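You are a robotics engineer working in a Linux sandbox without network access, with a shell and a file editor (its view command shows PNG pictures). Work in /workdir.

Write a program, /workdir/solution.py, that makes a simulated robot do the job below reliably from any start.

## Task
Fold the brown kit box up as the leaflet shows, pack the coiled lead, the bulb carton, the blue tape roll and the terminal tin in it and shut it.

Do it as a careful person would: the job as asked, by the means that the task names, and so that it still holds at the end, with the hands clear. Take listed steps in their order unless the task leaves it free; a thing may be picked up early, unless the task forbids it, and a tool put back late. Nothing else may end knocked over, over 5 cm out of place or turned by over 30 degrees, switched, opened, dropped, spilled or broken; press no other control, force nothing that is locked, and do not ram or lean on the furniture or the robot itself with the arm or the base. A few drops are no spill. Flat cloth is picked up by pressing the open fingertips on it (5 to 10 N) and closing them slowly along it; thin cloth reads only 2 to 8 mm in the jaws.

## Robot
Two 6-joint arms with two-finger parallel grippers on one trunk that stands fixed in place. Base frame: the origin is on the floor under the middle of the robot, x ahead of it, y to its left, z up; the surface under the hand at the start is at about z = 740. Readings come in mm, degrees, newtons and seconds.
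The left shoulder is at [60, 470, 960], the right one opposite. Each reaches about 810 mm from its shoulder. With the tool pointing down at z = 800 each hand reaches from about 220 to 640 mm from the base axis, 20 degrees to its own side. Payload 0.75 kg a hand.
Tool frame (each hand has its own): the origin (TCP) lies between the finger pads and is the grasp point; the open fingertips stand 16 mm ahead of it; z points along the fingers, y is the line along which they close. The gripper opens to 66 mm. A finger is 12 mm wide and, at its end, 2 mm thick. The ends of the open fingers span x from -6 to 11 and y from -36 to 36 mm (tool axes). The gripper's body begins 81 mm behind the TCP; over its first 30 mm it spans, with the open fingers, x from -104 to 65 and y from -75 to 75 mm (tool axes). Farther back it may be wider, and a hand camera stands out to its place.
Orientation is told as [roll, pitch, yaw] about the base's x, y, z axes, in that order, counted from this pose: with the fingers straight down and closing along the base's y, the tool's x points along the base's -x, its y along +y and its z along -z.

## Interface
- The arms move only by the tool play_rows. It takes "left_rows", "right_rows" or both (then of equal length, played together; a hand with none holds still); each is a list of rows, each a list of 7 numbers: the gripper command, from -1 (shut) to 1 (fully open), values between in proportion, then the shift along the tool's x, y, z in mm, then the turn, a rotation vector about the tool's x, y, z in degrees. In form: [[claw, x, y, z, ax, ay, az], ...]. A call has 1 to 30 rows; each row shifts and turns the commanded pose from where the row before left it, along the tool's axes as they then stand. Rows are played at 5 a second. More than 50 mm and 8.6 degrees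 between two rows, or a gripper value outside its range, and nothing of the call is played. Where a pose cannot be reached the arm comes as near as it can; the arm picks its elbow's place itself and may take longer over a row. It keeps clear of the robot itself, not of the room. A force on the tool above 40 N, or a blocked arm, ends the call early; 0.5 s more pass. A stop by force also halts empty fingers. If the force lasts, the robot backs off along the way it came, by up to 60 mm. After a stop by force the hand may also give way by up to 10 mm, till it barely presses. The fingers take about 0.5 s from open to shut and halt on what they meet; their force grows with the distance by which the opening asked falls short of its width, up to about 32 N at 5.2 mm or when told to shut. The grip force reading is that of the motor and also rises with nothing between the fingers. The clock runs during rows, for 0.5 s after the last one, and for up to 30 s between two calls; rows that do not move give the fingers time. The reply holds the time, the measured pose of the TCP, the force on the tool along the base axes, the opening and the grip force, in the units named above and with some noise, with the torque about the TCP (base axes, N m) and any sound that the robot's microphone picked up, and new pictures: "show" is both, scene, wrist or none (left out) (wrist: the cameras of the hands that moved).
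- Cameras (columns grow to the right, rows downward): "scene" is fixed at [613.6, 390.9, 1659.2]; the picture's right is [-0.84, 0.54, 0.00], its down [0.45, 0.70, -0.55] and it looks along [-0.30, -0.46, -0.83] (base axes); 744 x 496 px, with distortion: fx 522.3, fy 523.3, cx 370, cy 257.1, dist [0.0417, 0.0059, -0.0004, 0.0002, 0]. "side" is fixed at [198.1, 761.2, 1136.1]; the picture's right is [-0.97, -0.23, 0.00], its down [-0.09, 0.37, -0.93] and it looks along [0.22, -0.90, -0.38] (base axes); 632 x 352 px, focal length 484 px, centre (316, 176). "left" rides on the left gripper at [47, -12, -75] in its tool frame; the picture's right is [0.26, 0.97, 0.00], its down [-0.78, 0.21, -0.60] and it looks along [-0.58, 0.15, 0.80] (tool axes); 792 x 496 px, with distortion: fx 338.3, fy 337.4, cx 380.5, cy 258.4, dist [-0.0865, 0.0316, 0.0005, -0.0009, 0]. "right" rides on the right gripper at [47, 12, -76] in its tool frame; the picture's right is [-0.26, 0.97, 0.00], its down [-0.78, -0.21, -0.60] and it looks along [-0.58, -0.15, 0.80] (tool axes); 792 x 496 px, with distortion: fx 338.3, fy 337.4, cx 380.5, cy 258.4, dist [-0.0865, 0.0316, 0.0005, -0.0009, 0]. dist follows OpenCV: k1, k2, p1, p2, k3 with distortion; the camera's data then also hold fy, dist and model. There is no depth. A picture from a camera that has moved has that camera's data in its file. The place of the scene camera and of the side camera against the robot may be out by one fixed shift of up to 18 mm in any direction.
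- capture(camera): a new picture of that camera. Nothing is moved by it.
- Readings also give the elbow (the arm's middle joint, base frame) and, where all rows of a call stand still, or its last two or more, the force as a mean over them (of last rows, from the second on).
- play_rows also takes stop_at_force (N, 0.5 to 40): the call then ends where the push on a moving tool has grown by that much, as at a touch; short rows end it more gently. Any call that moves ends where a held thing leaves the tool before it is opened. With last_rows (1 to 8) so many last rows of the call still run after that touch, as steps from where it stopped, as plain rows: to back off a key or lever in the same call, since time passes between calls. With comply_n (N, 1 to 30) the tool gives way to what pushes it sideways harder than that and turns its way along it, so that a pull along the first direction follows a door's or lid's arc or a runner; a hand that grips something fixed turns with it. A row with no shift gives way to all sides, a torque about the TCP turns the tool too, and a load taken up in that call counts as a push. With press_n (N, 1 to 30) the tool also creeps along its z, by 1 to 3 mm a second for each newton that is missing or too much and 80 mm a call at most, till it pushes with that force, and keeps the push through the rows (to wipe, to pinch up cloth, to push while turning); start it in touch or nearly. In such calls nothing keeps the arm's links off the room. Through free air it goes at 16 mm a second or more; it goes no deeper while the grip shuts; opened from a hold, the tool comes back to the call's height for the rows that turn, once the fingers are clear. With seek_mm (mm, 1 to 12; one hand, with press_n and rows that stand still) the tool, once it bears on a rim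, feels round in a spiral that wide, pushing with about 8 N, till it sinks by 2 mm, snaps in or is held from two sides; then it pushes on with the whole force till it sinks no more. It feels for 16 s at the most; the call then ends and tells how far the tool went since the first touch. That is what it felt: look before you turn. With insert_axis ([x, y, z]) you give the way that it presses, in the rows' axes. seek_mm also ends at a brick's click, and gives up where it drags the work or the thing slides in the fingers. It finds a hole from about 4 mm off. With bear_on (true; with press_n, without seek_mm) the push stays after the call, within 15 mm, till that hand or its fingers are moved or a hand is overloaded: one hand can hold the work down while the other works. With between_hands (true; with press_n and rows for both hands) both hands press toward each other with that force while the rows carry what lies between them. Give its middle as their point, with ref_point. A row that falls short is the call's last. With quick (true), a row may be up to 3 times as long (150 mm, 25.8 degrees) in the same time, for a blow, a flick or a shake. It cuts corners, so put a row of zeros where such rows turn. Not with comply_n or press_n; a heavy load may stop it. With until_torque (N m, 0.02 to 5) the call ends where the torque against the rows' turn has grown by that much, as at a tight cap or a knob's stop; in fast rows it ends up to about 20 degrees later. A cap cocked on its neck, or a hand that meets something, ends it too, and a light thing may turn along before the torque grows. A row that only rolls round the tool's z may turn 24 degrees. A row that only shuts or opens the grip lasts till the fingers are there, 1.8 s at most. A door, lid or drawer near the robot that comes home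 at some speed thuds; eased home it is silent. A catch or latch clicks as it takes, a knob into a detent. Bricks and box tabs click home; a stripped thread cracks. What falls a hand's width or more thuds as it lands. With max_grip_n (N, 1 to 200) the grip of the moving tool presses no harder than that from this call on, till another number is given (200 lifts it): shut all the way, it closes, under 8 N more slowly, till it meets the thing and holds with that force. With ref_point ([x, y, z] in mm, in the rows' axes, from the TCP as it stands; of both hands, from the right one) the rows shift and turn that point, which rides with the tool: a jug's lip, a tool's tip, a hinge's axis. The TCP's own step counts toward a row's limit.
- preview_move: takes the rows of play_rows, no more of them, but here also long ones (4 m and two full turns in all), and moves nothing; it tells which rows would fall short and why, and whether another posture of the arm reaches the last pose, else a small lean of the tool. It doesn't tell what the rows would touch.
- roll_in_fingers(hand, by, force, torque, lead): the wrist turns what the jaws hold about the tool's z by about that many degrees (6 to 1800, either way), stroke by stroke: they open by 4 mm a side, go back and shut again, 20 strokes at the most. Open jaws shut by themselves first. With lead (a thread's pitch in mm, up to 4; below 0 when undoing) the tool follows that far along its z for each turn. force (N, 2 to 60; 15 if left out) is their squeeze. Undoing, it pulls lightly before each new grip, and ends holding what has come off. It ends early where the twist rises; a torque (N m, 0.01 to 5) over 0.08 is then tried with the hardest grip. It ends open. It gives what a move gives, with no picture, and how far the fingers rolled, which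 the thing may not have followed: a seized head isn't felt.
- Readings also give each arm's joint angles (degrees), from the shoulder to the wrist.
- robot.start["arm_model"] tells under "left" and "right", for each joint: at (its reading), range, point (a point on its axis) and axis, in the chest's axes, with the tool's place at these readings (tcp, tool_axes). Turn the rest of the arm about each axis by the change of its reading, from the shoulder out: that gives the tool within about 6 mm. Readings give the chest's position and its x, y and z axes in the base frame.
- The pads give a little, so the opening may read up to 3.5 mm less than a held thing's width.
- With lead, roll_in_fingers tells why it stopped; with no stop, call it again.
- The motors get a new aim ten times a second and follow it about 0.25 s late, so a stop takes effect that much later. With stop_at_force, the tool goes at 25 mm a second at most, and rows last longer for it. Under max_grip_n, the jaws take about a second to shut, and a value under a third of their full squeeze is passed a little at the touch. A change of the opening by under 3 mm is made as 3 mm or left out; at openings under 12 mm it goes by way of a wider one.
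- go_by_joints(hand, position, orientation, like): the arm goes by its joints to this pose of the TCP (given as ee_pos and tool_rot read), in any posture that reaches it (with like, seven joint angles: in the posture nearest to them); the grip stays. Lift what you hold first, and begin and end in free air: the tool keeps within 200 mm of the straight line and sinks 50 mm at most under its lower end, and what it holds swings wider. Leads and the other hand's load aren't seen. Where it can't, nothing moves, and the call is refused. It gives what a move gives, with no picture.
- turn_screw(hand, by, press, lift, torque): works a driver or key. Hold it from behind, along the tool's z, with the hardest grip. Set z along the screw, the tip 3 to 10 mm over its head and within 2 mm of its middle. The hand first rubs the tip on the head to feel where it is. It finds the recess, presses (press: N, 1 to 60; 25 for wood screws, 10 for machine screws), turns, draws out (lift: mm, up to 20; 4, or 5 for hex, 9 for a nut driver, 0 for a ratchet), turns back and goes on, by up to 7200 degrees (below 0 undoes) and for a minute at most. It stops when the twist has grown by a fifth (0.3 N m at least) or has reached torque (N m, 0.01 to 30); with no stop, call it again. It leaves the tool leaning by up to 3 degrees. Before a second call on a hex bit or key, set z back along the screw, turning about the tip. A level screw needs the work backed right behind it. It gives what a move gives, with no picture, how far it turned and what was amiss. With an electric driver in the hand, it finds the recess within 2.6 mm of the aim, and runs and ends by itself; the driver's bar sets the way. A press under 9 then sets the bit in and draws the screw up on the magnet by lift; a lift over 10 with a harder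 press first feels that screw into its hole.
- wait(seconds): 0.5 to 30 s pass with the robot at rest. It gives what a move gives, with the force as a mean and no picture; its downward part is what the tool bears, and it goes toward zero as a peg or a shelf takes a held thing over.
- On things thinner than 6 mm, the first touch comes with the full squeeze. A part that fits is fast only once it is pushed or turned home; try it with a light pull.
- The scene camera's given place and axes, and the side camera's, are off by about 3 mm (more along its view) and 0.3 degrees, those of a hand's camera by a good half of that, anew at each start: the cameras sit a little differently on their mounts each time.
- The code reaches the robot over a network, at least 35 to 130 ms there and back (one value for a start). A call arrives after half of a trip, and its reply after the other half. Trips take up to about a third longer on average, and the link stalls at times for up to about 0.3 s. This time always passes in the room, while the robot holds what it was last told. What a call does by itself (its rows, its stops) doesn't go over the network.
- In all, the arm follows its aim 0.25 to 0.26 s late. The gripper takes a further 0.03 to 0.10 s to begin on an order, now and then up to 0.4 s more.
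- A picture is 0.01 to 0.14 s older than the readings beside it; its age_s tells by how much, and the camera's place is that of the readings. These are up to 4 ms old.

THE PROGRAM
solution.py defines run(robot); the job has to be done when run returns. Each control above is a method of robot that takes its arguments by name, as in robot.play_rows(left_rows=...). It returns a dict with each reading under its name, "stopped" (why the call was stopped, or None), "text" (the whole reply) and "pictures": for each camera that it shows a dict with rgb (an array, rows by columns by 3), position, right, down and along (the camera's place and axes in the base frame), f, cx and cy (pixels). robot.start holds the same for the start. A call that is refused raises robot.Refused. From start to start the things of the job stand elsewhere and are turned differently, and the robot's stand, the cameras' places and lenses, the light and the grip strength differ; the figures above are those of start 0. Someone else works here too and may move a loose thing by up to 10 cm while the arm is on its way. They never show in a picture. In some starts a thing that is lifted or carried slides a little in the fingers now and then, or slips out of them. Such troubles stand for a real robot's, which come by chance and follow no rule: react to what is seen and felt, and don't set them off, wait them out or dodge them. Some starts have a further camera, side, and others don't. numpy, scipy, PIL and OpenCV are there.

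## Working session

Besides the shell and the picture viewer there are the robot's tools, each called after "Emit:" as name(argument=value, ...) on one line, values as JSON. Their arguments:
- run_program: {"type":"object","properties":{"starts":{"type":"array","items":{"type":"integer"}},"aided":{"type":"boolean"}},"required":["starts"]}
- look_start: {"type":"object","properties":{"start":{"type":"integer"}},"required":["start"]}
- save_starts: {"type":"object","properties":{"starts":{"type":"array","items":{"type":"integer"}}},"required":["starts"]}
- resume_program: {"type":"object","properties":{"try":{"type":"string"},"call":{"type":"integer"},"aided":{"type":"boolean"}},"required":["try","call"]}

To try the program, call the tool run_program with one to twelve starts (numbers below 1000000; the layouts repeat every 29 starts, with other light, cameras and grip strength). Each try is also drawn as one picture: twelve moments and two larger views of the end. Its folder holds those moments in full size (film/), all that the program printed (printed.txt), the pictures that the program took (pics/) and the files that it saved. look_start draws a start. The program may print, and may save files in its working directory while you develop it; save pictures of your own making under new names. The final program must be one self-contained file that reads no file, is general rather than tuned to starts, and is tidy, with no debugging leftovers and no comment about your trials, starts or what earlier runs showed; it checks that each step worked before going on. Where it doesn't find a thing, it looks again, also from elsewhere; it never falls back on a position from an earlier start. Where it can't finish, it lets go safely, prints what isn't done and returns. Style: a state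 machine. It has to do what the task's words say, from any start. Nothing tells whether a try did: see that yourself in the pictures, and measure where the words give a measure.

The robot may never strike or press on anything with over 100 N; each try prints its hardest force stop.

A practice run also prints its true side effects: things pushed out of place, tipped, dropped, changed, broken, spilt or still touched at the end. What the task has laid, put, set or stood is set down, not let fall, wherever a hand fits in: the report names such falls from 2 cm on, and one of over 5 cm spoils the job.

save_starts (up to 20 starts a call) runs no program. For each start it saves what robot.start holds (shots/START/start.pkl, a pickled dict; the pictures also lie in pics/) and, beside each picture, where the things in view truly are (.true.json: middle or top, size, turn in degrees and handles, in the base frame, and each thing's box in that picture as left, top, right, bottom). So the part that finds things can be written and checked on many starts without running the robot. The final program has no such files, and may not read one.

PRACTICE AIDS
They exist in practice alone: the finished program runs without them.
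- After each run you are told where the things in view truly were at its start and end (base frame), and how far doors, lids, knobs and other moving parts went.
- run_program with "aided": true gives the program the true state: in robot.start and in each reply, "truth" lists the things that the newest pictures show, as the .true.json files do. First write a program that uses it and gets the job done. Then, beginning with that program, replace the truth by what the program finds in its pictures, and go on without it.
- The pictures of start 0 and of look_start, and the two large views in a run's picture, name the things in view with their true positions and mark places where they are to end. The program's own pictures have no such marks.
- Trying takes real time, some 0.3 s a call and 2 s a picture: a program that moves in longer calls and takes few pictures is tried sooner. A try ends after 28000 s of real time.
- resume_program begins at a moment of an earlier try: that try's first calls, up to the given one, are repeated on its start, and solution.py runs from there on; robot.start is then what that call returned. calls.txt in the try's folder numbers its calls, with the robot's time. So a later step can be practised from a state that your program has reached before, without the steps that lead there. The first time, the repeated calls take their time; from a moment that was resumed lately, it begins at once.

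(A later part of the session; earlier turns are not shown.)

```bash
cd /workdir; ls; ls src work runs | head -120; wc -l src/*.py work/*.py
```

```text
pics
runs
shots
solution.py
src
start0
work
runs:
003_start5
004_start10
004_start12
004_start5
005_start5
006_start5
007_start5
008_start5
009_start5
010_start5
011_start5
012_start5
013_start5
014_start5
015_start5
016_start5
017_start5
018_start5
019_start5
020_start10
020_start5
021_start5
022_start5
023_start5
024_start5
025_start5
026_start5
027_start5
028_start5
029_start5
030_start5

src:
a_core.py
b_box.py
c_vision.py
d_hands.py
t_task.py
u_job.py

work:
a.png
build.py
cal.pkl
cal2.pkl
cal3.py
d.sh
dev.py
dry.py
e1.py
e10.py
e11.py
e12.py
e13.py
e14.py
e15.py
e16.py
e17.py
e18.py
e2.py
e3.py
e4.py
e5.py
e6.py
e7.py
e8.py
e9.py
env.py
errm.py
flat.py
fr2.py
fric.py
geo.py
geom.py
hm.py
last.sh
lay.py
lib0.py
ortho.py
plat.py
refine.py
s.png
sheet.py
stiff.py
t.py
t0.py
template.png
tips.py
vs.py
  265 src/a_core.py
   42 src/b_box.py
  158 src/c_vision.py
   76 src/d_hands.py
   27 src/t_task.py
  236 src/u_job.py
   10 work/build.py
   19 work/cal3.py
   67 work/dev.py
   32 work/dry.py
   23 work/e1.py
    8 work/e10.py
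   13 work/e11.py
   24 work/e12.py
   23 work/e13.py
   10 work/e14.py
   15 work/e15.py
   11 work/e16.py
    6 work/e17.py
    9 work/e18.py
   29 work/e2.py
   19 work/e3.py
   25 work/e4.py
   16 work/e5.py
   28 work/e6.py
   18 work/e7.py
   24 work/e8.py
   25 work/e9.py
   11 work/env.py
   33 work/errm.py
   70 work/flat.py
   19 work/fr2.py
   37 work/fric.py
   15 work/geo.py
  108 work/geom.py
   20 work/hm.py
   20 work/lay.py
  102 work/lib0.py
   18 work/ortho.py
    8 work/plat.py
   36 work/refine.py
   13 work/sheet.py
   16 work/stiff.py
   15 work/t.py
   16 work/t0.py
   33 work/tips.py
    7 work/vs.py
 1855 total
```

```bash
cd /workdir; cat src/a_core.py src/b_box.py
```

```text
import math

import cv2
import numpy as np
from scipy.ndimage import map_coordinates
from scipy.spatial.transform import Rotation

# ---------------------------------------------------------------- geometry (mm, degrees)

inv = np.linalg.inv
norm = np.linalg.norm
UP = np.array([0.0, 0.0, 1.0])


def vec(*v):
    return np.array(v, float)


def unit(v):
    return np.asarray(v, float) / norm(v)


def cosd(a):
    return math.cos(math.radians(a))


def sind(a):
    return math.sin(math.radians(a))


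def atand(y, x):
    return math.degrees(math.atan2(y, x))


def wrap(a):
    return (a + 180.0) % 360.0 - 180.0


def rx(a):
    return np.array([[1, 0, 0], [0, cosd(a), -sind(a)], [0, sind(a), cosd(a)]])


def ry(a):
    return np.array([[cosd(a), 0, sind(a)], [0, 1, 0], [-sind(a), 0, cosd(a)]])


def rz(a):
    return np.array([[cosd(a), -sind(a), 0], [sind(a), cosd(a), 0], [0, 0, 1]])


def turn(v):
    return cv2.Rodrigues(np.radians(np.asarray(v, float)))[0]


def turn_of(R):
    return Rotation.from_matrix(R).as_rotvec(degrees=True)


def pose(p, R=None):
    T = np.eye(4)
    T[:3, 3] = p
    if R is not None:
        T[:3, :3] = R
    return T


def apply(T, points):
    return np.asarray(points, float) @ T[:3, :3].T + T[:3, 3]


def shifted(T, *v):
    return pose(vec(*v)) @ T


def blend(A, B, s):
    return pose(A[:3, 3] + s * (B[:3, 3] - A[:3, 3]), A[:3, :3] @ turn(s * turn_of(A[:3, :3].T @ B[:3, :3])))


def robust_fit(residuals, x, spread, scale, rounds=5):
    """Gauss-Newton with Cauchy weights; spread is the prior's deviation of each unknown from 0."""
    x = np.array(x, float)
    prior = 1.0 / np.asarray(spread, float) ** 2
    for k in range(rounds):
        r = residuals(x)
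        J = np.stack([(residuals(x + d) - r) * 1e3 for d in np.eye(len(x)) * 1e-3], 1)
        w = 1.0 / (1.0 + (r / (scale * max(1, 3 - k))) ** 2)
        H = J.T @ (J * w[:, None]) + np.diag(prior)
        x -= np.linalg.solve(H, J.T @ (w * r) + prior * x)
    return x, residuals(x), np.sqrt(np.diag(inv(H)))


# ---------------------------------------------------------------- the arms

HANDS = ("left", "right")
SIGN = {"left": -1.0, "right": 1.0}
JOINT_MIN = vec(-175, -104, 2, -175, -105, -175)
JOINT_MAX = vec(175, 70, 178, 175, 126, 175)
UPPER_ARM, FOREARM, WRIST_TO_TCP = vec(60, 0, 300), 300.0, 199.7
TIP = pose([4, 0, 16])  # the middle between the finger ends; all hand poses below are of this point
OPEN = 66.0


def shoulder(hand):
    return vec(60, -470 * SIGN[hand], 960)


def forward(hand, q):
    s = SIGN[hand]
    base = rz(s * q[0])
    fore = base @ ry(q[1] + q[2])
    R = fore @ rz(s * q[3]) @ ry(q[4]) @ rz(s * q[5])
    wrist = shoulder(hand) + base @ ry(q[1]) @ UPPER_ARM + fore[:, 2] * FOREARM
    return pose(wrist + R[:, 2] * WRIST_TO_TCP, R) @ TIP


def inverse(hand, T):
    """Joint angles for a hand pose, and their margin to the nearest limit."""
    s, upper, lean = SIGN[hand], norm(UPPER_ARM), atand(UPPER_ARM[0], UPPER_ARM[2])
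    d = apply(T, -TIP[:3, 3] - UP * WRIST_TO_TCP) - shoulder(hand)
    yaw, reach = atand(d[1], d[0]), norm(d)
    bend = math.degrees(math.acos(np.clip((reach ** 2 - upper ** 2 - FOREARM ** 2) / (2 * upper * FOREARM), -1, 1)))
    lift = atand(norm(d[:2]), d[2]) - atand(FOREARM * sind(bend), upper + FOREARM * cosd(bend)) - lean
    M = (rz(yaw) @ ry(lift + bend + lean)).T @ T[:3, :3]
    q = vec(s * yaw, lift, bend + lean, s * atand(M[1, 2], M[0, 2]),
            atand(norm(M[:2, 2]), M[2, 2]), s * atand(M[2, 1], -M[2, 0]))
    return q, min((q - JOINT_MIN).min(), (JOINT_MAX - q).min(), (upper + FOREARM - reach) / 2, q[4] - 3)


def read_pose(reply, hand):
    R = Rotation.from_euler("xyz", reply[hand + "_tool_rot"], degrees=True).as_matrix() @ np.diag([-1.0, 1.0, -1.0])
    return pose(reply[hand + "_ee_pos"], R) @ TIP


class Trouble(Exception):
    """A step didn't go as planned."""


class Arm:
    """One arm: its calibration, its aim, and the command that makes up for the joints' friction."""

    STIFFNESS = vec(1.3, 5.5, 4.0, 0.4, 0.9, 0.3)  # N m a degree

    def __init__(self, hand, reply):
        self.hand = hand
        self.offset = np.zeros(6)  # true joint angles less their readings
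        self.mount = np.eye(4)  # true camera pose in the frame of the given one
        self.trim = np.zeros(6)  # what settling has added to the command
        self.slack = np.zeros(6)  # which way each joint last moved, from -1 to 1
        self.push = np.zeros(3)  # the force that the hand is to exert at its aim, in N
        self.gap = min(OPEN, reply[hand + "_gripper_width"])
        self.note(reply)
        self.restart(self.reading)

    def note(self, reply):
        self.reading = read_pose(reply, self.hand)
        self.q = inverse(self.hand, self.reading)[0]
        self.width = reply[self.hand + "_gripper_width"]

    def restart(self, sent):
        self.sent, self.aim, self.q_aim = sent, self.at, self.q.copy()

    @property
    def at(self):
        return forward(self.hand, self.q + self.offset)

    def friction_and_sag(self, q):
        """In degrees for each joint; at the shoulder both grow with the hand's lever."""
        lever = norm((apply(forward(self.hand, q), [0, 0, -110]) - shoulder(self.hand))[:2]) / 1000
        return vec(0.1, 1.85 * lever, 0.42, 0.2, 0.27, 0.1), vec(0, 1.9 * lever - 0.43, 0.03, 0, 0.1, 0)

    def correct(self):
        """Shifts the command by what each joint is short, taking up its play first."""
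        short = np.clip(self.q_aim - self.q, -1.5, 1.5)
        short[abs(short) < vec(0.04, 0.05, 0.06, 0.12, 0.12, 0.3)] = 0
        friction = self.friction_and_sag(self.q_aim)[0]
        step = short + np.sign(short) * friction * (short * self.slack < 0) * abs(self.slack)
        slack = np.clip(self.slack + step / friction, -1, 1)
        self.trim += step - friction * (slack - self.slack)
        self.slack = slack

    def row(self, aim, gap):
        q, margin = inverse(self.hand, aim)
        q -= self.offset
        if margin < 0.3 or abs(q - self.q_aim).max() > 90:
            raise Trouble(f"the {self.hand} hand can't reach {np.round(aim[:3, 3])}")
        self.slack = np.clip(self.slack + (q - self.q_aim) / 0.15, -1, 1)
        self.trim *= math.exp(-abs(q - self.q_aim).max() / 60)
        friction, sag = self.friction_and_sag(q)
        lead = friction * self.slack - sag + self.trim
        if self.push.any():
            levers = np.array([forward(self.hand, q + d)[:3, 3] for d in np.eye(6) * 0.01]) - forward(self.hand, q)[:3, 3]
            lead += levers @ self.push * 5.73 / self.STIFFNESS
        sent = forward(self.hand, np.clip(q + lead, JOINT_MIN + 0.2, JOINT_MAX - 0.2))
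        step = TIP @ inv(self.sent) @ sent @ inv(TIP)
        self.sent, self.aim, self.q_aim, self.gap = sent, aim, q, gap
        return [2 * gap / OPEN - 1, *step[:3, 3].tolist(), *turn_of(step[:3, :3]).tolist()]


class Rig:
    """Both arms, moved by true hand poses."""

    def __init__(self, robot):
        self.robot, self.reply = robot, robot.start
        self.arm = {h: Arm(h, robot.start) for h in HANDS}
        self.sounds = []

    def note(self, reply):
        self.reply = reply
        for arm in self.arm.values():
            arm.note(reply)
        return reply

    def send(self, rows, **options):
        reply = self.note(self.robot.play_rows(**{h + "_rows": r for h, r in rows.items()}, **options))
        if reply["stopped"]:
            for h in rows:
                self.arm[h].restart(self.arm[h].reading)
            raise Trouble(reply["stopped"])
        return reply

    def move(self, speed=25.0, spin=6.0, gaps=None, **ways):
        """Moves the hands through their lists of poses, in step if the lists are equally long."""
        ways = {h: [self.arm[h].aim] + (w if isinstance(w, list) else [w]) for h, w in ways.items()}
        legs = max(len(w) for w in ways.values()) - 1
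        for w in ways.values():
            w += [w[-1]] * (legs + 1 - len(w))
        rows = {h: [] for h in ways}
        for k in range(legs):
            n = max(max(norm(w[k + 1][:3, 3] - w[k][:3, 3]) / speed,
                        norm(turn_of(w[k][:3, :3].T @ w[k + 1][:3, :3])) / spin) for w in ways.values())
            n = max(1, math.ceil(n - 1e-6))
            for h, w in ways.items():
                gap = (gaps or {}).get(h, self.arm[h].gap)
                steps = np.linspace(self.arm[h].gap, gap[k], n + 1)[1:] if isinstance(gap, list) else [gap] * n
                rows[h] += [self.arm[h].row(blend(w[k], w[k + 1], (i + 1) / n), float(steps[i])) for i in range(n)]
        for i in range(0, len(next(iter(rows.values()))), 30):
            self.send({h: r[i:i + 30] for h, r in rows.items()})

    def bear(self, hand, force):
        """Has the hand exert this force where it stands, building it up or easing it gently."""
        arm, rows = self.arm[hand], []
        for arm.push in np.linspace(arm.push, force, 2 + int(norm(force - arm.push) / 3))[1:]:
            rows.append(arm.row(arm.aim, arm.gap))
        self.send({hand: rows})

    def grip(self, hand, gap, rows=3, **options):
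        self.arm[hand].gap = gap
        return self.send({hand: [[2 * gap / OPEN - 1] + [0.0] * 6] * rows}, **options)

    def miss(self, hand):
        return self.arm[hand].at[:3, 3] - self.arm[hand].aim[:3, 3]

    def settle(self, *hands, within=1.2, tries=6):
        """Corrects the command till the hands stand at their aims."""
        for _ in range(tries):
            off = [self.arm[h] for h in hands if norm(self.miss(h)) > within]
            if not off:
                break
            for arm in off:
                arm.correct()
            self.send({arm.hand: [arm.row(arm.aim, arm.gap)] for arm in off})

    def picture(self, camera):
        shot = self.robot.capture(camera=camera)["pictures"][camera]
        return View(camera, shot, self.arm.get(camera))


# ---------------------------------------------------------------- the box
# Its frame lies under the middle of the base, y toward the lid. Every panel is described as it lies in the flat blank.


def mirrored(half):
    return half + [(-x, y) for x, y in half[::-1]]


def box_panels():
    """For each panel its parent, a point on its crease, its outward direction and its outline."""
    panels = {
        "base": (None, None, None, mirrored([(86.25, -85.7), (86.25, 85.5)])),
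        "front": ("base", (0, -85.7), (0, -1), mirrored([(87, -85.7), (87, -138.3)])),
        "top": ("front", (0, -138.3), (0, -1), mirrored([(84, -138.3), (83.3, -144)])),
        "inner": ("top", (0, -144), (0, -1), mirrored([(83.3, -144), (80.5, -193.3), (64, -193.3), (62, -195.8),
                                                      (32, -195.8), (30, -193.3)])),
        "back": ("base", (0, 85.5), (0, 1), mirrored([(86, 85.5), (86, 138.1)])),
        "lid": ("back", (0, 138.1), (0, 1), mirrored([(82.3, 138.1), (82.3, 300.8)])),
        "flap": ("lid", (0, 300.8), (0, 1), mirrored([(77.2, 300.8), (65.5, 344.5)]))}
    wing = [(82.3, 144), (92, 146.5), (101, 153), (114.9, 171), (126.4, 193.3), (126.4, 277.3), (82.3, 294.6)]
    ear = [(88.5, 82.6), (136.3, 82.6), (136.3, 122), (126.5, 141.6), (88.5, 141.6)]
    for s in (1, -1):
        panels["side", s] = ("base", (s * 86.25, 0), (s, 0),
                             [(s * 86.25, -82.6), (s * 137.8, -82.6), (s * 137.8, 82.6), (s * 86.25, 82.6)])
        panels["wing", s] = ("lid", (s * 82.3, 0), (s, 0), [(s * x, y) for x, y in wing])
        for t in (1, -1):
            panels["ear", s, t] = (("side", s), (0, t * 82.6), (0, t), [(s * x, t * y) for x, y in ear])
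    return panels


PANELS = box_panels()


def folded(name, angles):
    """The motion that takes a panel from the flat blank to its place at these crease angles."""
    parent, point, outward, _ = PANELS[name]
    if parent is None:
        return np.eye(4)
    point = vec(*point, CARD / 2)
    return folded(parent, angles) @ pose(point, turn(np.cross([*outward, 0], UP) * angles.get(name, 0))) @ pose(-point)
```

```bash
cd /workdir; cat src/d_hands.py src/t_task.py src/u_job.py
```

```text
# ---------------------------------------------------------------- hand poses

def hand_pose(point, along, closing=None, camera=None):
    """A hand pose from the fingers' direction and either their closing line or the camera's side."""
    z = unit(along)
    y = np.cross(z, camera) if closing is None else np.asarray(closing, float)
    y = unit(y - z * (y @ z))
    return pose(point, np.column_stack([np.cross(y, z), y, z]))


def toward(heading, dip):
    return vec(cosd(heading) * cosd(dip), sind(heading) * cosd(dip), -sind(dip))


def aimed(point, heading, dip, roll=0.0):
    """A hand pose; with no roll the fingers close level and the camera is underneath."""
    return hand_pose(point, toward(heading, dip), camera=toward(heading, dip + 90)) @ pose([0, 0, 0], rz(roll))


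def outer_finger(name, T):
    """Which finger (its sign along the hand's y) is outside or under a panel; T is in the box's frame."""
    return math.copysign(1, T[:3, 1] @ vec(*PANELS[name][2], -1))


def by_outer_finger(name, point, R):
    """The pose of the open hand whose outer finger ends at this point."""
    return pose(point, R) @ pose([0, -outer_finger(name, R) * OPEN / 2, 0])


def panel_point(name, along, out, up):
    """A point given from a panel's crease: along it, outward and upward."""
    _, crease, outward, _ = PANELS[name]
    return vec(*crease, 0) + along * np.abs([outward[1], outward[0], 0]) + out * vec(*outward, 0) + up * UP


def depth_of(name):
    _, crease, outward, outline = PANELS[name]
    return ((np.array(outline) - crease) @ outward).max()


def finger_face(side):
    """Points along the edges of a finger, from its end."""
    return np.array([(x + dx * s, side * (y + dy * s), -s) for s in range(80)
                     for x, dx in ((-6, -0.37), (4, 0.26)) for y, dy in ((0, 0), (1.5, 0.43))])


def behind(name, angle, radius, along, R):
    """The hand pose at which the outer finger bears on a panel's outer face or on its edge."""
    outward = vec(*PANELS[name][2], 0)
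    u, n = outward * cosd(angle) + UP * sind(angle), UP * cosd(angle) - outward * sind(angle)
    finger = finger_face(outer_finger(name, R)) @ R.T
    clear = (finger @ n)[radius + finger @ u <= depth_of(name)].max() + CARD / 2
    return by_outer_finger(name, panel_point(name, along, 0, CARD / 2) + radius * u - clear * n, R)


def swing(hand, A, B):
    """A straight way from A to B on which the hand turns as its joints would take it."""
    a, b = inverse(hand, A)[0], inverse(hand, B)[0]
    steps = np.linspace(0, 1, 2 + int(abs(b - a).max() / 12))[1:]
    return [pose(blend(A, B, s)[:3, 3], forward(hand, a + s * (b - a))[:3, :3]) for s in steps]


def raised(T, height):
    """T, but at least this high above the table."""
    return shifted(T, 0, 0, max(0.0, TABLE_Z + height - T[2, 3]))


def pressed_angle(name, T):
    """The angle to which the open hand at T (in the box's frame) has pressed a panel with its outer finger."""
    points = apply(T, finger_face(outer_finger(name, T)) + [0, outer_finger(name, T) * OPEN / 2, 0]) - panel_point(name, 0, 0, CARD / 2)
    out, up = points @ vec(*PANELS[name][2], 0), points[:, 2]
    radius = np.hypot(out, up)
    angles = np.degrees(np.arctan2(up, out) + CARD / 2 / radius)
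    return angles[radius <= max(depth_of(name), radius.min())].max()


def park(hand):
    return hand_pose([330, -400 * SIGN[hand], 980], -UP, camera=[-1, 0, 0])


def survey_poses(hand, target):
    s = SIGN[hand]
    heading = atand(*(target - shoulder(hand))[1::-1])
    for out, side, roll, distance in ((10, 25, 70, 270), (35, 15, -20, 230), (5, 0, -50, 300), (-5, -25, -110, 250),
                                      (25, -25, 20, 240)):
        R = rz(heading) @ ry(-out) @ rx(s * side) @ rz(s * roll) @ np.diag([-1.0, 1.0, -1.0])
        T = pose(target - R @ (unit([-0.35, 0, 0.93]) * distance + CAMERA_PLACE[hand]), R)
        while inverse(hand, T)[1] < 5 or apply(T, [-125, 0, -130])[0] > 650:
            T = shifted(T, *(-5 * toward(heading, 0)))
        yield T


def survey(rig, box):
    views = []
    for hand, other in (HANDS, HANDS[::-1]):
        rig.move(**{other: park(other)})
        for T in survey_poses(hand, apply(box, [0, 40, 0])):
            rig.move(**{hand: T})
            rig.grip(hand, OPEN)
            views.append(rig.picture(hand))
    return calibrate(rig, views, box)


# ---------------------------------------------------------------- the job

F, B = HANDS  # the left hand works at the box's front, the right one at its lid
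FAR, NEAR = -1, 1
TILT, CAUGHT = 17, 30  # how far the box is tilted to get at a panel, and how far the pinch bends that panel


def place(x, y, yaw=180.0):
    return pose([x, y, TABLE_Z], rz(yaw))


def tilted(side, angle, pivot=86):
    """The motion that rolls the box so that this side comes off the table."""
    return pose([-side * pivot, 0, 0], ry(-side * angle)) @ pose([side * pivot, 0, 0])


class Job:
    def __init__(self, rig):
        self.rig, self.arm = rig, rig.arm
        self.box, self.angles = None, {}

    # ------------------------------------------------------------ moves

    def go(self, hand, T, gap, height=110):
        """Up, across and down to T."""
        start = raised(self.arm[hand].aim, height)
        self.rig.move(**{hand: start})
        self.rig.move(gaps={hand: gap}, **{hand: swing(hand, start, raised(T, height)) + [T]})

    def home(self, hand):
        s = SIGN[hand]
        self.go(hand, aimed([320, -190 * s, TABLE_Z + 190], 55 * s, 88), OPEN)

    def hold(self, hand, point, heading, dip=60, roll=0, force=10, above=15):
        """Presses the card to the table with two fingertips."""
        T = self.box @ aimed([*point, CARD], heading, dip, roll)
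        self.go(hand, shifted(T, 0, 0, above), 0)
        self.rig.settle(hand, within=1.5)
        self.rig.move(speed=6, **{hand: T})
        self.rig.bear(hand, -UP * force)

    def let_up(self, hand):
        self.rig.bear(hand, 0 * UP)
        self.rig.move(speed=8, **{hand: shifted(self.arm[hand].aim, 0, 0, 20)})

    def catch(self, hand, name, along, heading, roll, tilt):
        """Pinches a flat panel that the tilt has taken off the table."""
        grasp = aimed(panel_point(name, along, depth_of(name) - 27, CARD / 2), heading, 0, roll)
        box = self.box @ tilt
        T = box @ folded(name, {name: CAUGHT}) @ grasp
        inside = shifted(T, 0, 0, -8)
        outside = shifted(inside, *(box[:3, :2] @ PANELS[name][2] * 30))
        self.go(hand, outside, OPEN, 130)
        self.rig.settle(hand, within=2)
        self.note("outside", hand)
        self.rig.move(speed=6, **{hand: [inside, T]})
        self.rig.settle(hand, within=2)
        self.note("inside", hand)
        self.rig.grip(hand, 0, 4)
        self.note("pinched", hand)
        return grasp

    def crank(self, hand, name, grasp, *angles):
        """Rolls the pinched panel about its crease, against the table."""
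        way = [a for start, end in zip(angles, angles[1:]) for a in np.linspace(start, end, 6)]
        self.rig.move(speed=8, **{hand: [self.box @ folded(name, {name: a}) @ grasp for a in way]})
        self.note("cranked")

    def let_go(self, hand):
        self.rig.grip(hand, OPEN)
        self.rig.move(speed=12, **{hand: self.arm[hand].aim @ pose([0, 0, -45])})

    def carry(self, goal):
        self.rig.move(speed=8, spin=2, **{F: goal @ self.handle})
        self.box = goal

    def overfold(self, hand, name, along, R, goal, seconds):
        """Presses a raised panel far beyond upright, so that it springs back to upright."""
        def way(start, end):
            return [self.box @ behind(name, a, depth_of(name) - 11, along, R)
                    for a in np.linspace(start, end, 2 + int(abs(end - start) / 8))]
        start, aim = self.angles[name] - 14, goal
        self.go(hand, raised(way(start, start)[0], 10), OPEN)
        self.rig.settle(hand, within=2)
        self.rig.move(speed=8, **{hand: way(start, aim)[1:]})
        for _ in range(8):
            if pressed_angle(name, inv(self.box) @ self.arm[hand].at) > goal - 4:
                break
            self.rig.settle(hand, tries=1)
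        self.note("folded")
        self.rig.note(self.rig.robot.wait(seconds=seconds))
        self.note(f"held {aim:.0f} {pressed_angle(name, inv(self.box) @ self.arm[hand].at):.0f}")
        self.arm[hand].trim[:] = 0
        self.rig.move(speed=10, **{hand: way(aim, 75) + [raised(way(75, 75)[0], 90)]})

    # ------------------------------------------------------------ folding

    def take_front(self):
        press = self.box @ aimed([103, 60, 8], -45, 60, 90)
        self.go(B, press, 0)
        self.rig.settle(B)
        self.rig.move(speed=2, right=shifted(press, 0, 0, -14))
        self.note("seesaw", F)
        grasp = self.catch(F, "inner", -25, 83, -90, tilted(FAR, 15, 77))
        self.rig.move(speed=4, spin=3, left=self.box @ folded("inner", {"inner": 60}) @ grasp, right=shifted(press, 0, 0, 15))
        self.home(B)
        self.crank(F, "inner", grasp, 60, 100, 50)
        self.handle = folded("inner", {"inner": 50}) @ grasp
        self.look()

    def raise_panel(self, name, side, along, heading, roll):
        self.rig.move(speed=5, spin=2, left=self.box @ tilted(side, TILT) @ self.handle)
        self.note("tilted", B)
        grasp = self.catch(B, name, along, heading, roll, tilted(side, TILT))
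        steps = np.linspace(0, 1, 5)[1:]
        boxes = [self.box @ tilted(side, TILT * (1 - s)) for s in steps]
        self.rig.move(speed=5, left=[box @ self.handle for box in boxes],
                      right=[box @ folded(name, {name: CAUGHT + 35 * s}) @ grasp for box, s in zip(boxes, steps)])
        self.note("down")
        self.crank(B, name, grasp, CAUGHT + 35, 100, 70)
        self.let_go(B)
        self.home(B)
        self.look()

    def sides(self):
        self.carry(place(325, -20))
        self.look()
        self.raise_panel(("side", FAR), FAR, 30, -45, 90)
        self.carry(place(460, 15))
        self.look()
        self.raise_panel(("side", NEAR), NEAR, 30, -175, -90)
        self.carry(place(380, 0))
        self.let_go(F)
        self.home(F)
        self.look()

    def overfold_sides(self):
        self.hold(B, (0, 50), -90)
        for s in (FAR, NEAR):
            self.overfold(F, ("side", s), -45, aimed([0, 0, 0], 90, 55)[:3, :3], 155, 10)
        self.let_up(B)
        self.home(F)
        self.home(B)
        self.look()

    def ears(self):
        for t, hand, holder in ((-1, F, B), (1, B, F)):
            self.hold(holder, (0, -50 * t), 90 * t)
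            for s in (FAR, NEAR):
                wall, name = ("side", s), ("ear", s, t)
                grasp = hand_pose([s * 114, t * 122, CARD / 2], [-s, 0.1 * t, 0], camera=[0, t, 0])
                def way(*angles):
                    return [self.box @ folded(name, {wall: 88, name: a}) @ grasp for a in angles]
                self.go(hand, way(-25)[0], OPEN, 90)
                self.rig.settle(hand, within=2)
                self.rig.grip(hand, 0, 4)
                self.note("pinched", hand)
                self.rig.move(**{hand: way(*range(-20, 141, 5))})
                self.note("folded", hand)
                self.rig.robot.wait(seconds=5)
                self.rig.move(**{hand: way(*range(135, 75, -5))})
                self.rig.grip(hand, 30)
                self.rig.move(**{hand: raised(self.arm[hand].aim, 90)})
                self.note("free")
            self.let_up(holder)
            self.home(hand)
            self.home(holder)
            self.look()

    def front(self):
        self.hold(B, (0, 26), -95, 66, 180)
        grasp = aimed(panel_point("inner", 0, 25, CARD / 2), 85, 0, -90)
        def way(*angles):
            return [self.box @ folded("inner", {"front": a, "inner": b}) @ grasp for a, b in angles]
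        T = way((0, 48))[0]
        self.go(F, T @ pose([0, 0, -35]), 50)
        self.rig.move(speed=8, left=T)
        self.rig.settle(F, within=2)
        self.rig.grip(F, 0, 4)
        self.note("pinched", F)
        self.rig.move(speed=8, left=way(*[(a, 48 - 0.3 * a) for a in range(7, 85, 7)]))
        self.note("up", F, "side")
        self.rig.robot.wait(seconds=3)
        self.rig.move(speed=8, left=way(*[(a, 60 - 0.45 * a) for a in range(77, 44, -7)]))
        self.let_go(F)
        self.note("free", "side")

    def roll_in(self):
        def key(front, inner, dip):
            foot, wall, inward = vec(-85.7, CARD / 2), vec(-cosd(front), sind(front)), vec(sind(front), cosd(front))
            upper = foot + 55 * wall + 33 * vec(sind(inner), cosd(inner)) + 2 * vec(-cosd(inner), sind(inner))
            return *upper, ((upper - foot) @ inward + 1) / cosd(front - dip), dip
        def stroke(*keys):
            way = [self.box @ aimed([-32, y - gap / 2 * sind(dip), z - gap / 2 * cosd(dip)], 90, dip, -90) for y, z, gap, dip in keys]
            self.rig.move(speed=5, spin=4, gaps={F: [key[2] for key in keys]}, left=way)
            self.note("stroke", F)
        self.go(F, self.box @ aimed([-32, -168, 44], 90, 40, -90), 14)
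        stroke((-160, 50, 14, 40), (-120, 64, 22, 36), key(85, 45, 30))
        stroke(key(88, 70, 38), key(88, 95, 48))
        stroke(key(88, 120, 60))
        stroke(key(88, 140, 72))
        stroke(key(89, 160, 84))
        self.rig.move(speed=3, spin=3, left=self.box @ pose([-32, -83, 24], ry(-12)) @ aimed([0, 0, 0], 90, 90, -90))
        self.rig.grip(F, 0, 6)
        self.note("squeezed")
        self.let_up(B)
        press = self.box @ aimed([50, -98, 53], -90, 42, 180)
        self.rig.move(right=[shifted(self.arm[B].aim, 0, 0, 50), self.box @ aimed([50, -20, 80], -90, 42, 180), shifted(press, 0, 0, 15)])
        self.rig.settle(B, within=2)
        self.rig.move(speed=4, right=press)
        self.note("over", F, "side")

    def click(self):
        self.rig.move(speed=5, right=shifted(self.arm[B].aim, 0, 0, 15))
        press = self.box @ aimed([50, -100, 58], -90, 17, 0)
        self.rig.move(right=[self.box @ aimed([50, 20, 130], -90, 42, 180), self.box @ aimed([50, 40, 150], -90, 42, 90), self.box @ aimed([50, 20, 130], -90, 30, 0), self.box @ aimed([50, -40, 75], -90, 17, 0), shifted(press, 0, 0, 10)])
        self.rig.settle(B, within=2)
        self.rig.grip(F, 13, 4)
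        self.note("loose")
        self.rig.grip(F, 0, 8, max_grip_n=6)
        self.note("light"); log(self.rig.reply["left_finger_force"])
        self.rig.move(speed=4, right=press)
        for force in (0, 8, 14, 20, 25):
            self.rig.bear(B, -UP * force)
            self.rig.note(self.rig.robot.wait(seconds=1))
            self.note(f"press {force}"); log(self.rig.reply["right_contact_force"], self.rig.reply["left_finger_force"])
        self.rig.grip(F, 0, 6, max_grip_n=200)
        self.note("tight", F)
        self.let_up(B)
        self.rig.move(right=self.box @ aimed([50, 20, 110], -90, 30, 0))
        self.home(B)
        self.rig.grip(F, 30)
        self.home(F)
        self.note("free", F, "scene")
```

```bash
cd /workdir; cat work/dev.py work/build.py work/d.sh work/last.sh work/vs.py work/e17.py work/dry.py; cat src/c_vision.py
```

```text
# ================================================================ DEV
import pickle, os, base64, time
np.set_printoptions(precision=1, suppress=True, linewidth=200)
_LOG = open("dev.txt", "w")
def log(*a): print(*a, file=_LOG, flush=True)
ABBR = {"left side": "LS", "right side": "RS", "left front ear": "LFE", "right front ear": "RFE", "left back ear": "LBE", "right back ear": "RBE",
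        "front wall": "FW", "wall top": "WT", "inner wall": "IW", "back wall": "BW", "lid": "LID", "lid flap": "FL", "left lid wing": "LW", "right lid wing": "RW"}
class Spy:
    def __init__(s, robot):
        s.robot, s.start, s.n, s.th, s.rec = robot, robot.start, CALL0, {}, []
        s.Refused = robot.Refused
        s.see(robot.start)
    def see(s, r):
        for t in r.get("truth", []): s.th[t["name"]] = dict(t, n=s.n)
    def __getattr__(s, k):
        def f(**kw):
            r = getattr(s.robot, k)(**kw); s.n += 1; s.see(r)
            for key, val in r.items():
                if "sound" in key or "heard" in key: log("   SOUND", s.n, key, val)
            if r.get("stopped"): log("   STOPPED", s.n, r["stopped"])
            s.rec.append((s.n, k, kw, {a: b for a, b in r.items() if a != "pictures"}))
            return r
        return f
    def angles(s):
        t = s.th.get("brown kit box", {})
        return f"box {t.get('centre')} {t.get('yaw')} tilt {t.get('tilt')} | " + " ".join(f"{a}={s.th['brown kit box ' + n]['now']:.0f}" + ("" if s.th['brown kit box ' + n]['n'] == s.n else "?") for n, a in ABBR.items() if 'brown kit box ' + n in s.th and abs(s.th['brown kit box ' + n]['now']) > 1.5)
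def true_box(rig):
    t = rig.robot.th["brown kit box"]; return pose([*t["centre"][:2], TABLE_Z], rz(t["yaw"]))
def show(rig, tag, *cams, box=None):
    for c in cams:
        v = rig.picture(c); os.makedirs("v", exist_ok=True)
        n = rig.robot.n
        cv2.imwrite(f"v/{n:04d}_{tag}_{c}.png".replace(" ", "_"), v.rgb[:, :, ::-1])
    B = inv(box) if box is not None else np.eye(4)
    log(f"[{rig.robot.n}] {tag}:", rig.robot.angles())
    if box is not None:
        log("      ", *[f"{h[0].upper()} at {(B @ rig.arm[h].at)[:3, 3]} miss {B[:3, :3] @ rig.miss(h)} w {rig.arm[h].width}" for h in HANDS if norm((B @ rig.arm[h].at)[:3, 3]) < 330])
def checkpoint(rig, name, **data):
    pickle.dump(dict(call=rig.robot.n, reply=dict({k: v for k, v in rig.reply.items() if k != 'pictures'}, truth=list(rig.robot.th.values())), arms={h: dict(a.__dict__) for h, a in rig.arm.items()}, data=data), open(f"ck_{name}.pkl", "wb"))
    log("CHECKPOINT", name, rig.robot.n)
def begin(robot):
    global RIG
    RIG = rig = Rig(Spy(robot))
    if not STATE: return rig, None
    st = pickle.loads(base64.b64decode(STATE))
    for h, a in rig.arm.items(): a.__dict__.update(st["arms"][h]); a.__dict__.pop("lag", 0)
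    return rig, st["data"]
def finish(rig): pickle.dump(rig.robot.rec, open("rec.pkl", "wb"))
KEYS = {"left side": ("side", -1), "right side": ("side", 1), "left front ear": ("ear", -1, -1), "right front ear": ("ear", 1, -1), "left back ear": ("ear", -1, 1), "right back ear": ("ear", 1, 1),
        "front wall": "front", "wall top": "top", "inner wall": "inner", "back wall": "back", "lid": "lid", "lid flap": "flap", "left lid wing": ("wing", -1), "right lid wing": ("wing", 1)}
def true_angles(rig):
    return {k: rig.robot.th["brown kit box " + n]["now"] for n, k in KEYS.items() if "brown kit box " + n in rig.robot.th}
def _note(self, tag, *cams): show(self.rig, tag, *cams, box=self.box)
def _look(self):
    if not DRY: self.box = true_box(self.rig); self.angles = true_angles(self.rig)
    else: self.angles = {k: 55 for k in [("side", -1), ("side", 1), ("wing", 1), ("wing", -1), "flap"]}
    show(self.rig, "look")
Job.note, Job.true_look = _note, _look
if not hasattr(Job, "look"): Job.look = _look
DRY = False
def begin_job(robot):
    rig, d = begin(robot); job = Job(rig)
    if d: job.__dict__.update(d)
    return job
def save(job, name): checkpoint(job.rig, name, **{k: v for k, v in job.__dict__.items() if k not in ("rig", "arm")})
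"""build.py EXPERIMENT [runs/NNN/ck_name.pkl]"""
import sys,glob,base64,pickle
src=''.join(open(f).read() for f in sorted(glob.glob('/workdir/src/[a-y]_*.py')))
st='';call=0
if len(sys.argv)>2:
    raw=open(sys.argv[2],'rb').read(); st=base64.b64encode(raw).decode(); call=pickle.loads(raw)['call']
    print('resume',sys.argv[2].split('/')[-2],'call',call)
src+=f'\nSTATE={st!r}\nCALL0={call}\n'+open('/workdir/work/dev.py').read()+open(sys.argv[1]).read()
compile(src,'solution.py','exec')
open('/workdir/solution.py','w').write(src)
#!/bin/bash
# d.sh EXP CK : build and dry-run
cd /workdir; python3 work/build.py work/$1.py $2; ALL=1 W=200 python3 work/dry.py ${2:+/workdir/$2} 2>&1 | sed -E 's/^(\[[0-9]+\] [^:]*):.*/\1/' | cut -c1-150 | tail -${3:-70} | paste -sd' '
#!/bin/bash
d=$(ls -d /workdir/runs/* | tail -1); echo $d; cut -c1-${2:-200} $d/dev.txt | tail -${1:-60}; tail -3 $d/printed.txt | cut -c1-200
"""vs.py RUN [pattern] [cols] [scale] [from] [to]: sheet of the v/ pictures"""
import sys,glob,os
from sheet import sheet
a=sys.argv[1:]+[None]*6
run=sorted(glob.glob('/workdir/runs/*'+(a[0] if a[0]!='last' else '')+'*'))[-1]
f=sorted(glob.glob(run+'/v/*'+(a[1] or '')+'*'))[int(a[4] or 0):int(a[5] or 999)]
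sheet(f,'/workdir/work/s.png',int(a[2] or 3),float(a[3] or 0.7),[os.path.basename(x)[:-4] for x in f])
def run(robot):
    job = begin_job(robot)
    try:
        job.click(); save(job, "rolled")
    except Trouble as e: log("TROUBLE", e)
    finish(job.rig)
"""dry.py: runs solution.py against an ideal robot (no physics); reports reach failures and room/hand clearances"""
import sys,os,pickle,glob
os.makedirs('/tmp/dry',exist_ok=True); src=open('/workdir/solution.py').read(); os.chdir('/tmp/dry')
G={}; exec(compile(src,'solution.py','exec'),G); G['DRY']=True; exec(open('/workdir/work/geom.py').read(),G); globals().update({k:v for k,v in G.items() if k[0]!='_'})
class Fake:
    class Refused(Exception): pass
    def __init__(s,start): s.start=start; s.r=dict(start); s.T={h:read_pose(start,h)@inv(TIP) for h in HANDS}; s.gap={h:start[h+'_gripper_width'] for h in HANDS}; s.n=0; s.t=0; s.rig=None; s.seen={}
    def reply(s):
        for h in HANDS:
            s.r[h+'_ee_pos']=s.T[h][:3,3].tolist(); s.r[h+'_tool_rot']=Rotation.from_matrix(s.T[h][:3,:3]@np.diag([-1.,1,-1])).as_euler('xyz',degrees=True).tolist(); s.r[h+'_gripper_width']=s.gap[h]
        s.r['stopped']=None; return dict(s.r)
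    def play_rows(s,**kw):
        s.n+=1; n=max(len(kw.get(h+'_rows',[])) for h in HANDS); s.t+=0.2*n+0.7; worst={}
        for i in range(n):
            for h in HANDS:
                if h+'_rows' in kw:
                    r=kw[h+'_rows'][i]; assert norm(r[1:4])<50 and norm(r[4:])<8.6,r
                    s.T[h]=s.T[h]@pose(r[1:4],turn(r[4:])); s.gap[h]=(r[0]+1)*33
            A={h:forward(h,inverse(h,s.T[h]@TIP)[0]+G['RIG'].arm[h].offset) for h in HANDS}
            for h,o in (HANDS,HANDS[::-1]):
                if h+'_rows' in kw and (i%2 or i==n-1):
                    for w,k,d in clear(h,A[h],s.gap[h],other=(o,A[o],s.gap[o]),limit=4):
                        if not (w=='table' and k[0]=='f'): worst[h[0]+'.'+k+'~'+w]=min(d,worst.get(h[0]+'.'+k+'~'+w,99))
        if worst: G['log']('   DRY',{k:float(v) for k,v in worst.items()})
        return s.reply()
    def wait(s,seconds): s.t+=seconds; return s.reply()
    def capture(s,camera): return {'pictures':{camera:s.start['pictures'][camera]}}
st=pickle.load(open('/workdir/shots/5/start.pkl','rb'))
if len(sys.argv)>1:
    rec=pickle.load(open(sys.argv[1],'rb')); st=dict(st,**rec['reply'])
try: G['run'](Fake(st))
finally: print(''.join(l[:int(os.environ.get('W',150))].rstrip('\n')+'\n' for l in open('dev.txt') if 'DRY' in l or l[0]=='[' and os.environ.get('ALL') or l[0] not in '[ '))


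# ---------------------------------------------------------------- pictures

TABLE_Z = 740.0
CARD = 1.5


class View:
    """One picture with its camera."""

    def __init__(self, name, shot, arm=None):
        self.name, self.rgb = name, np.asarray(shot["rgb"])
        self.smooth = cv2.GaussianBlur(self.rgb.astype(np.float32), (0, 0), 0.8)
        self.focal = vec(shot["f"], shot.get("fy", shot["f"]))
        self.centre = vec(shot["cx"], shot["cy"])
        self.dist = np.array(shot.get("dist", [0.0] * 5), float)
        u, _, v = np.linalg.svd(np.column_stack([shot["right"], shot["down"], shot["along"]]))
        self.pose = self.given = pose(shot["position"], u @ v)
        if arm:
            self.on_hand = pose(CAMERA_PLACE[name], (inv(arm.reading) @ self.given)[:3, :3])
            self.q = inverse(name, self.given @ inv(self.on_hand))[0]
            self.pose = forward(name, self.q + arm.offset) @ self.on_hand @ arm.mount

    def project(self, points, camera=None):
        camera = self.pose if camera is None else camera
        X = (np.asarray(points, float) - camera[:3, 3]) @ camera[:3, :3]
        depth = np.maximum(X[..., 2], 1e-3)
        x, y = np.clip(X[..., 0] / depth, -3, 3), np.clip(X[..., 1] / depth, -3, 3)
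        k1, k2, p1, p2 = self.dist[:4]
        r = np.minimum(x * x + y * y, 2.5)
        k = 1 + k1 * r + k2 * r * r
        return np.stack([x * k + 2 * p1 * x * y + p2 * (r + 2 * x * x),
                         y * k + p1 * (r + 2 * y * y) + 2 * p2 * x * y], -1) * self.focal + self.centre

    def colours(self, uv):
        return np.stack([map_coordinates(self.smooth[..., k], [uv[..., 1], uv[..., 0]], order=1) for k in range(3)], -1)


HALF_OUTLINE = [(0, -193.3), (30, -193.3), (32, -195.8), (62, -195.8), (64, -193.3), (80.5, -193.3), (83.3, -143.1),
                (88.5, -141.3), (126.5, -141.3), (136.3, -122), (136.3, -83), (137.8, -82), (137.8, 82), (136.3, 83),
                (136.3, 122), (126.5, 142), (88.5, 142), (82.5, 144), (92, 146.5), (101, 153), (114.9, 171), (126.4, 193.3),
                (126.4, 277.3), (82.2, 294.6), (77.2, 300.8), (65.5, 344.5), (0, 344.5)]


def outline_samples():
    points, normals = [], []
    for a, b in zip(np.array(HALF_OUTLINE[:-1]), np.array(HALF_OUTLINE[1:])):
        if norm(b - a) > 14:
            t = unit(b - a)
            for d in np.linspace(3, norm(b - a) - 3, int(norm(b - a) / 6)):
                for side in (1, -1):
                    points.append([side * (a[0] + d * t[0]), a[1] + d * t[1], CARD])
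                    normals.append([side * t[1], -t[0], 0])
    return np.array(points), np.array(normals)


OUTLINE, OUTWARD = outline_samples()


def find_outline(view, camera, reach):
    """Where the flat blank's outline really is, for a camera pose in the blank's frame."""
    uv = view.project(OUTLINE, camera)
    along = view.project(OUTLINE + np.cross(UP, OUTWARD), camera) - uv
    across = along[:, ::-1] * [1, -1] / (norm(along, axis=1)[:, None] + 1e-9)
    across *= np.sign((across * (view.project(OUTLINE + OUTWARD, camera) - uv)).sum(1))[:, None]
    steps = np.arange(-reach - 3, reach + 3.01, 0.5)
    colour = view.colours(uv[:, None] + across[:, None] * steps[:, None])
    brown, light = colour[..., 0] - colour[..., 2], colour.mean(-1)
    tint = brown / (light + 1)
    fall = (brown[:, :-4] - brown[:, 4:])[:, 4:-4]
    fall[(light[:, :-12] < 50) | (light[:, 12:] < 50) | (tint[:, :-12] - tint[:, 12:] < 0.17)] = 0
    k, i = np.clip(fall.argmax(1), 1, fall.shape[1] - 2), np.arange(len(uv))
    a, b, c = fall[i, k - 1], fall[i, k], fall[i, k + 1]
    found = (b > 9) & (b >= a) & (b >= c) & (a > 0) & (c > 0)
    offset = steps[k + 6] + 0.25 * (a - c) / (a - 2 * b + c - 1e-9)
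    return OUTLINE[found], (uv + across * offset[:, None])[found], across[found]


def nudge(x):
    return pose(x[:3], turn(x[3:6]))


def lock_on(view, camera, reaches=(50, 30, 15, 8, 4)):
    """Fits a camera's pose in the blank's frame to the blank's outline."""
    x = np.zeros(6)
    for reach in reaches:
        points, uv, across = find_outline(view, camera @ nudge(x), reach)
        x, r, _ = robust_fit(lambda x: ((view.project(points, camera @ nudge(x)) - uv) * across).sum(1),
                             x, [20] * 3 + [4] * 3, max(0.6, reach / 6))
    good = abs(r) < 1.5
    return points[good], uv[good], across[good]


def calibrate(rig, views, box):
    """Fits the joints' offsets, the cameras' mounts and the blank's pose to pictures of the flat blank."""
    edges = [lock_on(v, inv(box) @ v.pose) for v in views]
    shifts = {h: np.median([mount_from_fingers(v)[0] for v in views if v.name == h], 0) for h in HANDS}

    def unpack(x):
        parts = {h: (x[12 * k:12 * k + 6], pose(shifts[h]) @ nudge(x[12 * k + 6:12 * k + 12])) for k, h in enumerate(HANDS)}
        return parts, box @ pose([x[24], x[25], 0], rz(x[26]))

    def residuals(x):
        parts, blank = unpack(x)
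        out = []
        for v, (points, uv, across) in zip(views, edges):
            offset, mount = parts[v.name]
            camera = inv(blank) @ forward(v.name, v.q + offset) @ v.on_hand @ mount
            out.append(((v.project(points, camera) - uv) * across).sum(1) / 3)
        return np.concatenate(out)

    x, r, _ = robust_fit(residuals, np.zeros(27), ([1.5] * 6 + [0.4] * 3 + [0.2] * 3) * 2 + [20, 20, 3], 0.5, 7)
    parts, box = unpack(x)
    for h in HANDS:
        arm = rig.arm[h]
        arm.offset, arm.mount = parts[h]
        arm.aim = forward(h, arm.q_aim + arm.offset)
    return box, 3 * np.median(abs(r)), [len(e[0]) for e in edges]



CAMERA_PLACE = {"left": vec(43.2, -12.3, -90.8), "right": vec(43.2, 12.3, -90.8)}
# The silhouette of an open finger: for each edge its ends and its outward direction (y to be signed by finger).
FINGER_EDGES = [((-4.6, 32.5, -2), (-18.3, 36.2, -40), (-1, 0, 0)),
                ((-3.7, 32.5, -0.8), (3.7, 32.5, -0.8), (0, -1, 1)),
                ((5.7, 35.4, -3), (12.6, 47.7, -35), (1, 0, 0))]


def finger_edges(view, camera, reach, model=FINGER_EDGES):
    points, outward = [], []
    for a, b, out in model:
        for side in (1, -1):
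            for s in np.linspace(0, 1, 8):
                flip = vec(1, side, 1)
                points.append((vec(*a) + s * (vec(*b) - a)) * flip)
                outward.append((unit(vec(*b) - a) * flip, vec(*out) * flip))
    points, outward = np.array(points), np.array(outward)
    uv = view.project(points, camera)
    along = view.project(points + outward[:, 0], camera) - uv
    across = along[:, ::-1] * [1, -1] / norm(along, axis=1)[:, None]
    across *= np.sign((across * (view.project(points + outward[:, 1], camera) - uv)).sum(1))[:, None]
    steps = np.arange(-reach, reach + 0.01, 0.5)
    light = view.colours(uv[:, None] + across[:, None] * steps[:, None]).max(-1)
    rise = (light[:, 4:] - light[:, :-4]) * (light[:, :-4] < 70)
    k = rise.argmax(1)
    found = rise.max(1) > 15
    return points[found], (uv + across * steps[k + 2][:, None])[found], across[found], found


def mount_from_fingers(view):
    """The shift of a hand camera on its mount, from where it sees its open fingers."""
    x = np.zeros(3)
    for reach in (25, 12, 5):
        points, uv, across, _ = finger_edges(view, view.on_hand @ pose(x), reach)
        x, r, _ = robust_fit(lambda x: ((view.project(points, view.on_hand @ pose(x)) - uv) * across).sum(1),
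                             x, [3] * 3, reach / 5)
    return x, r
```

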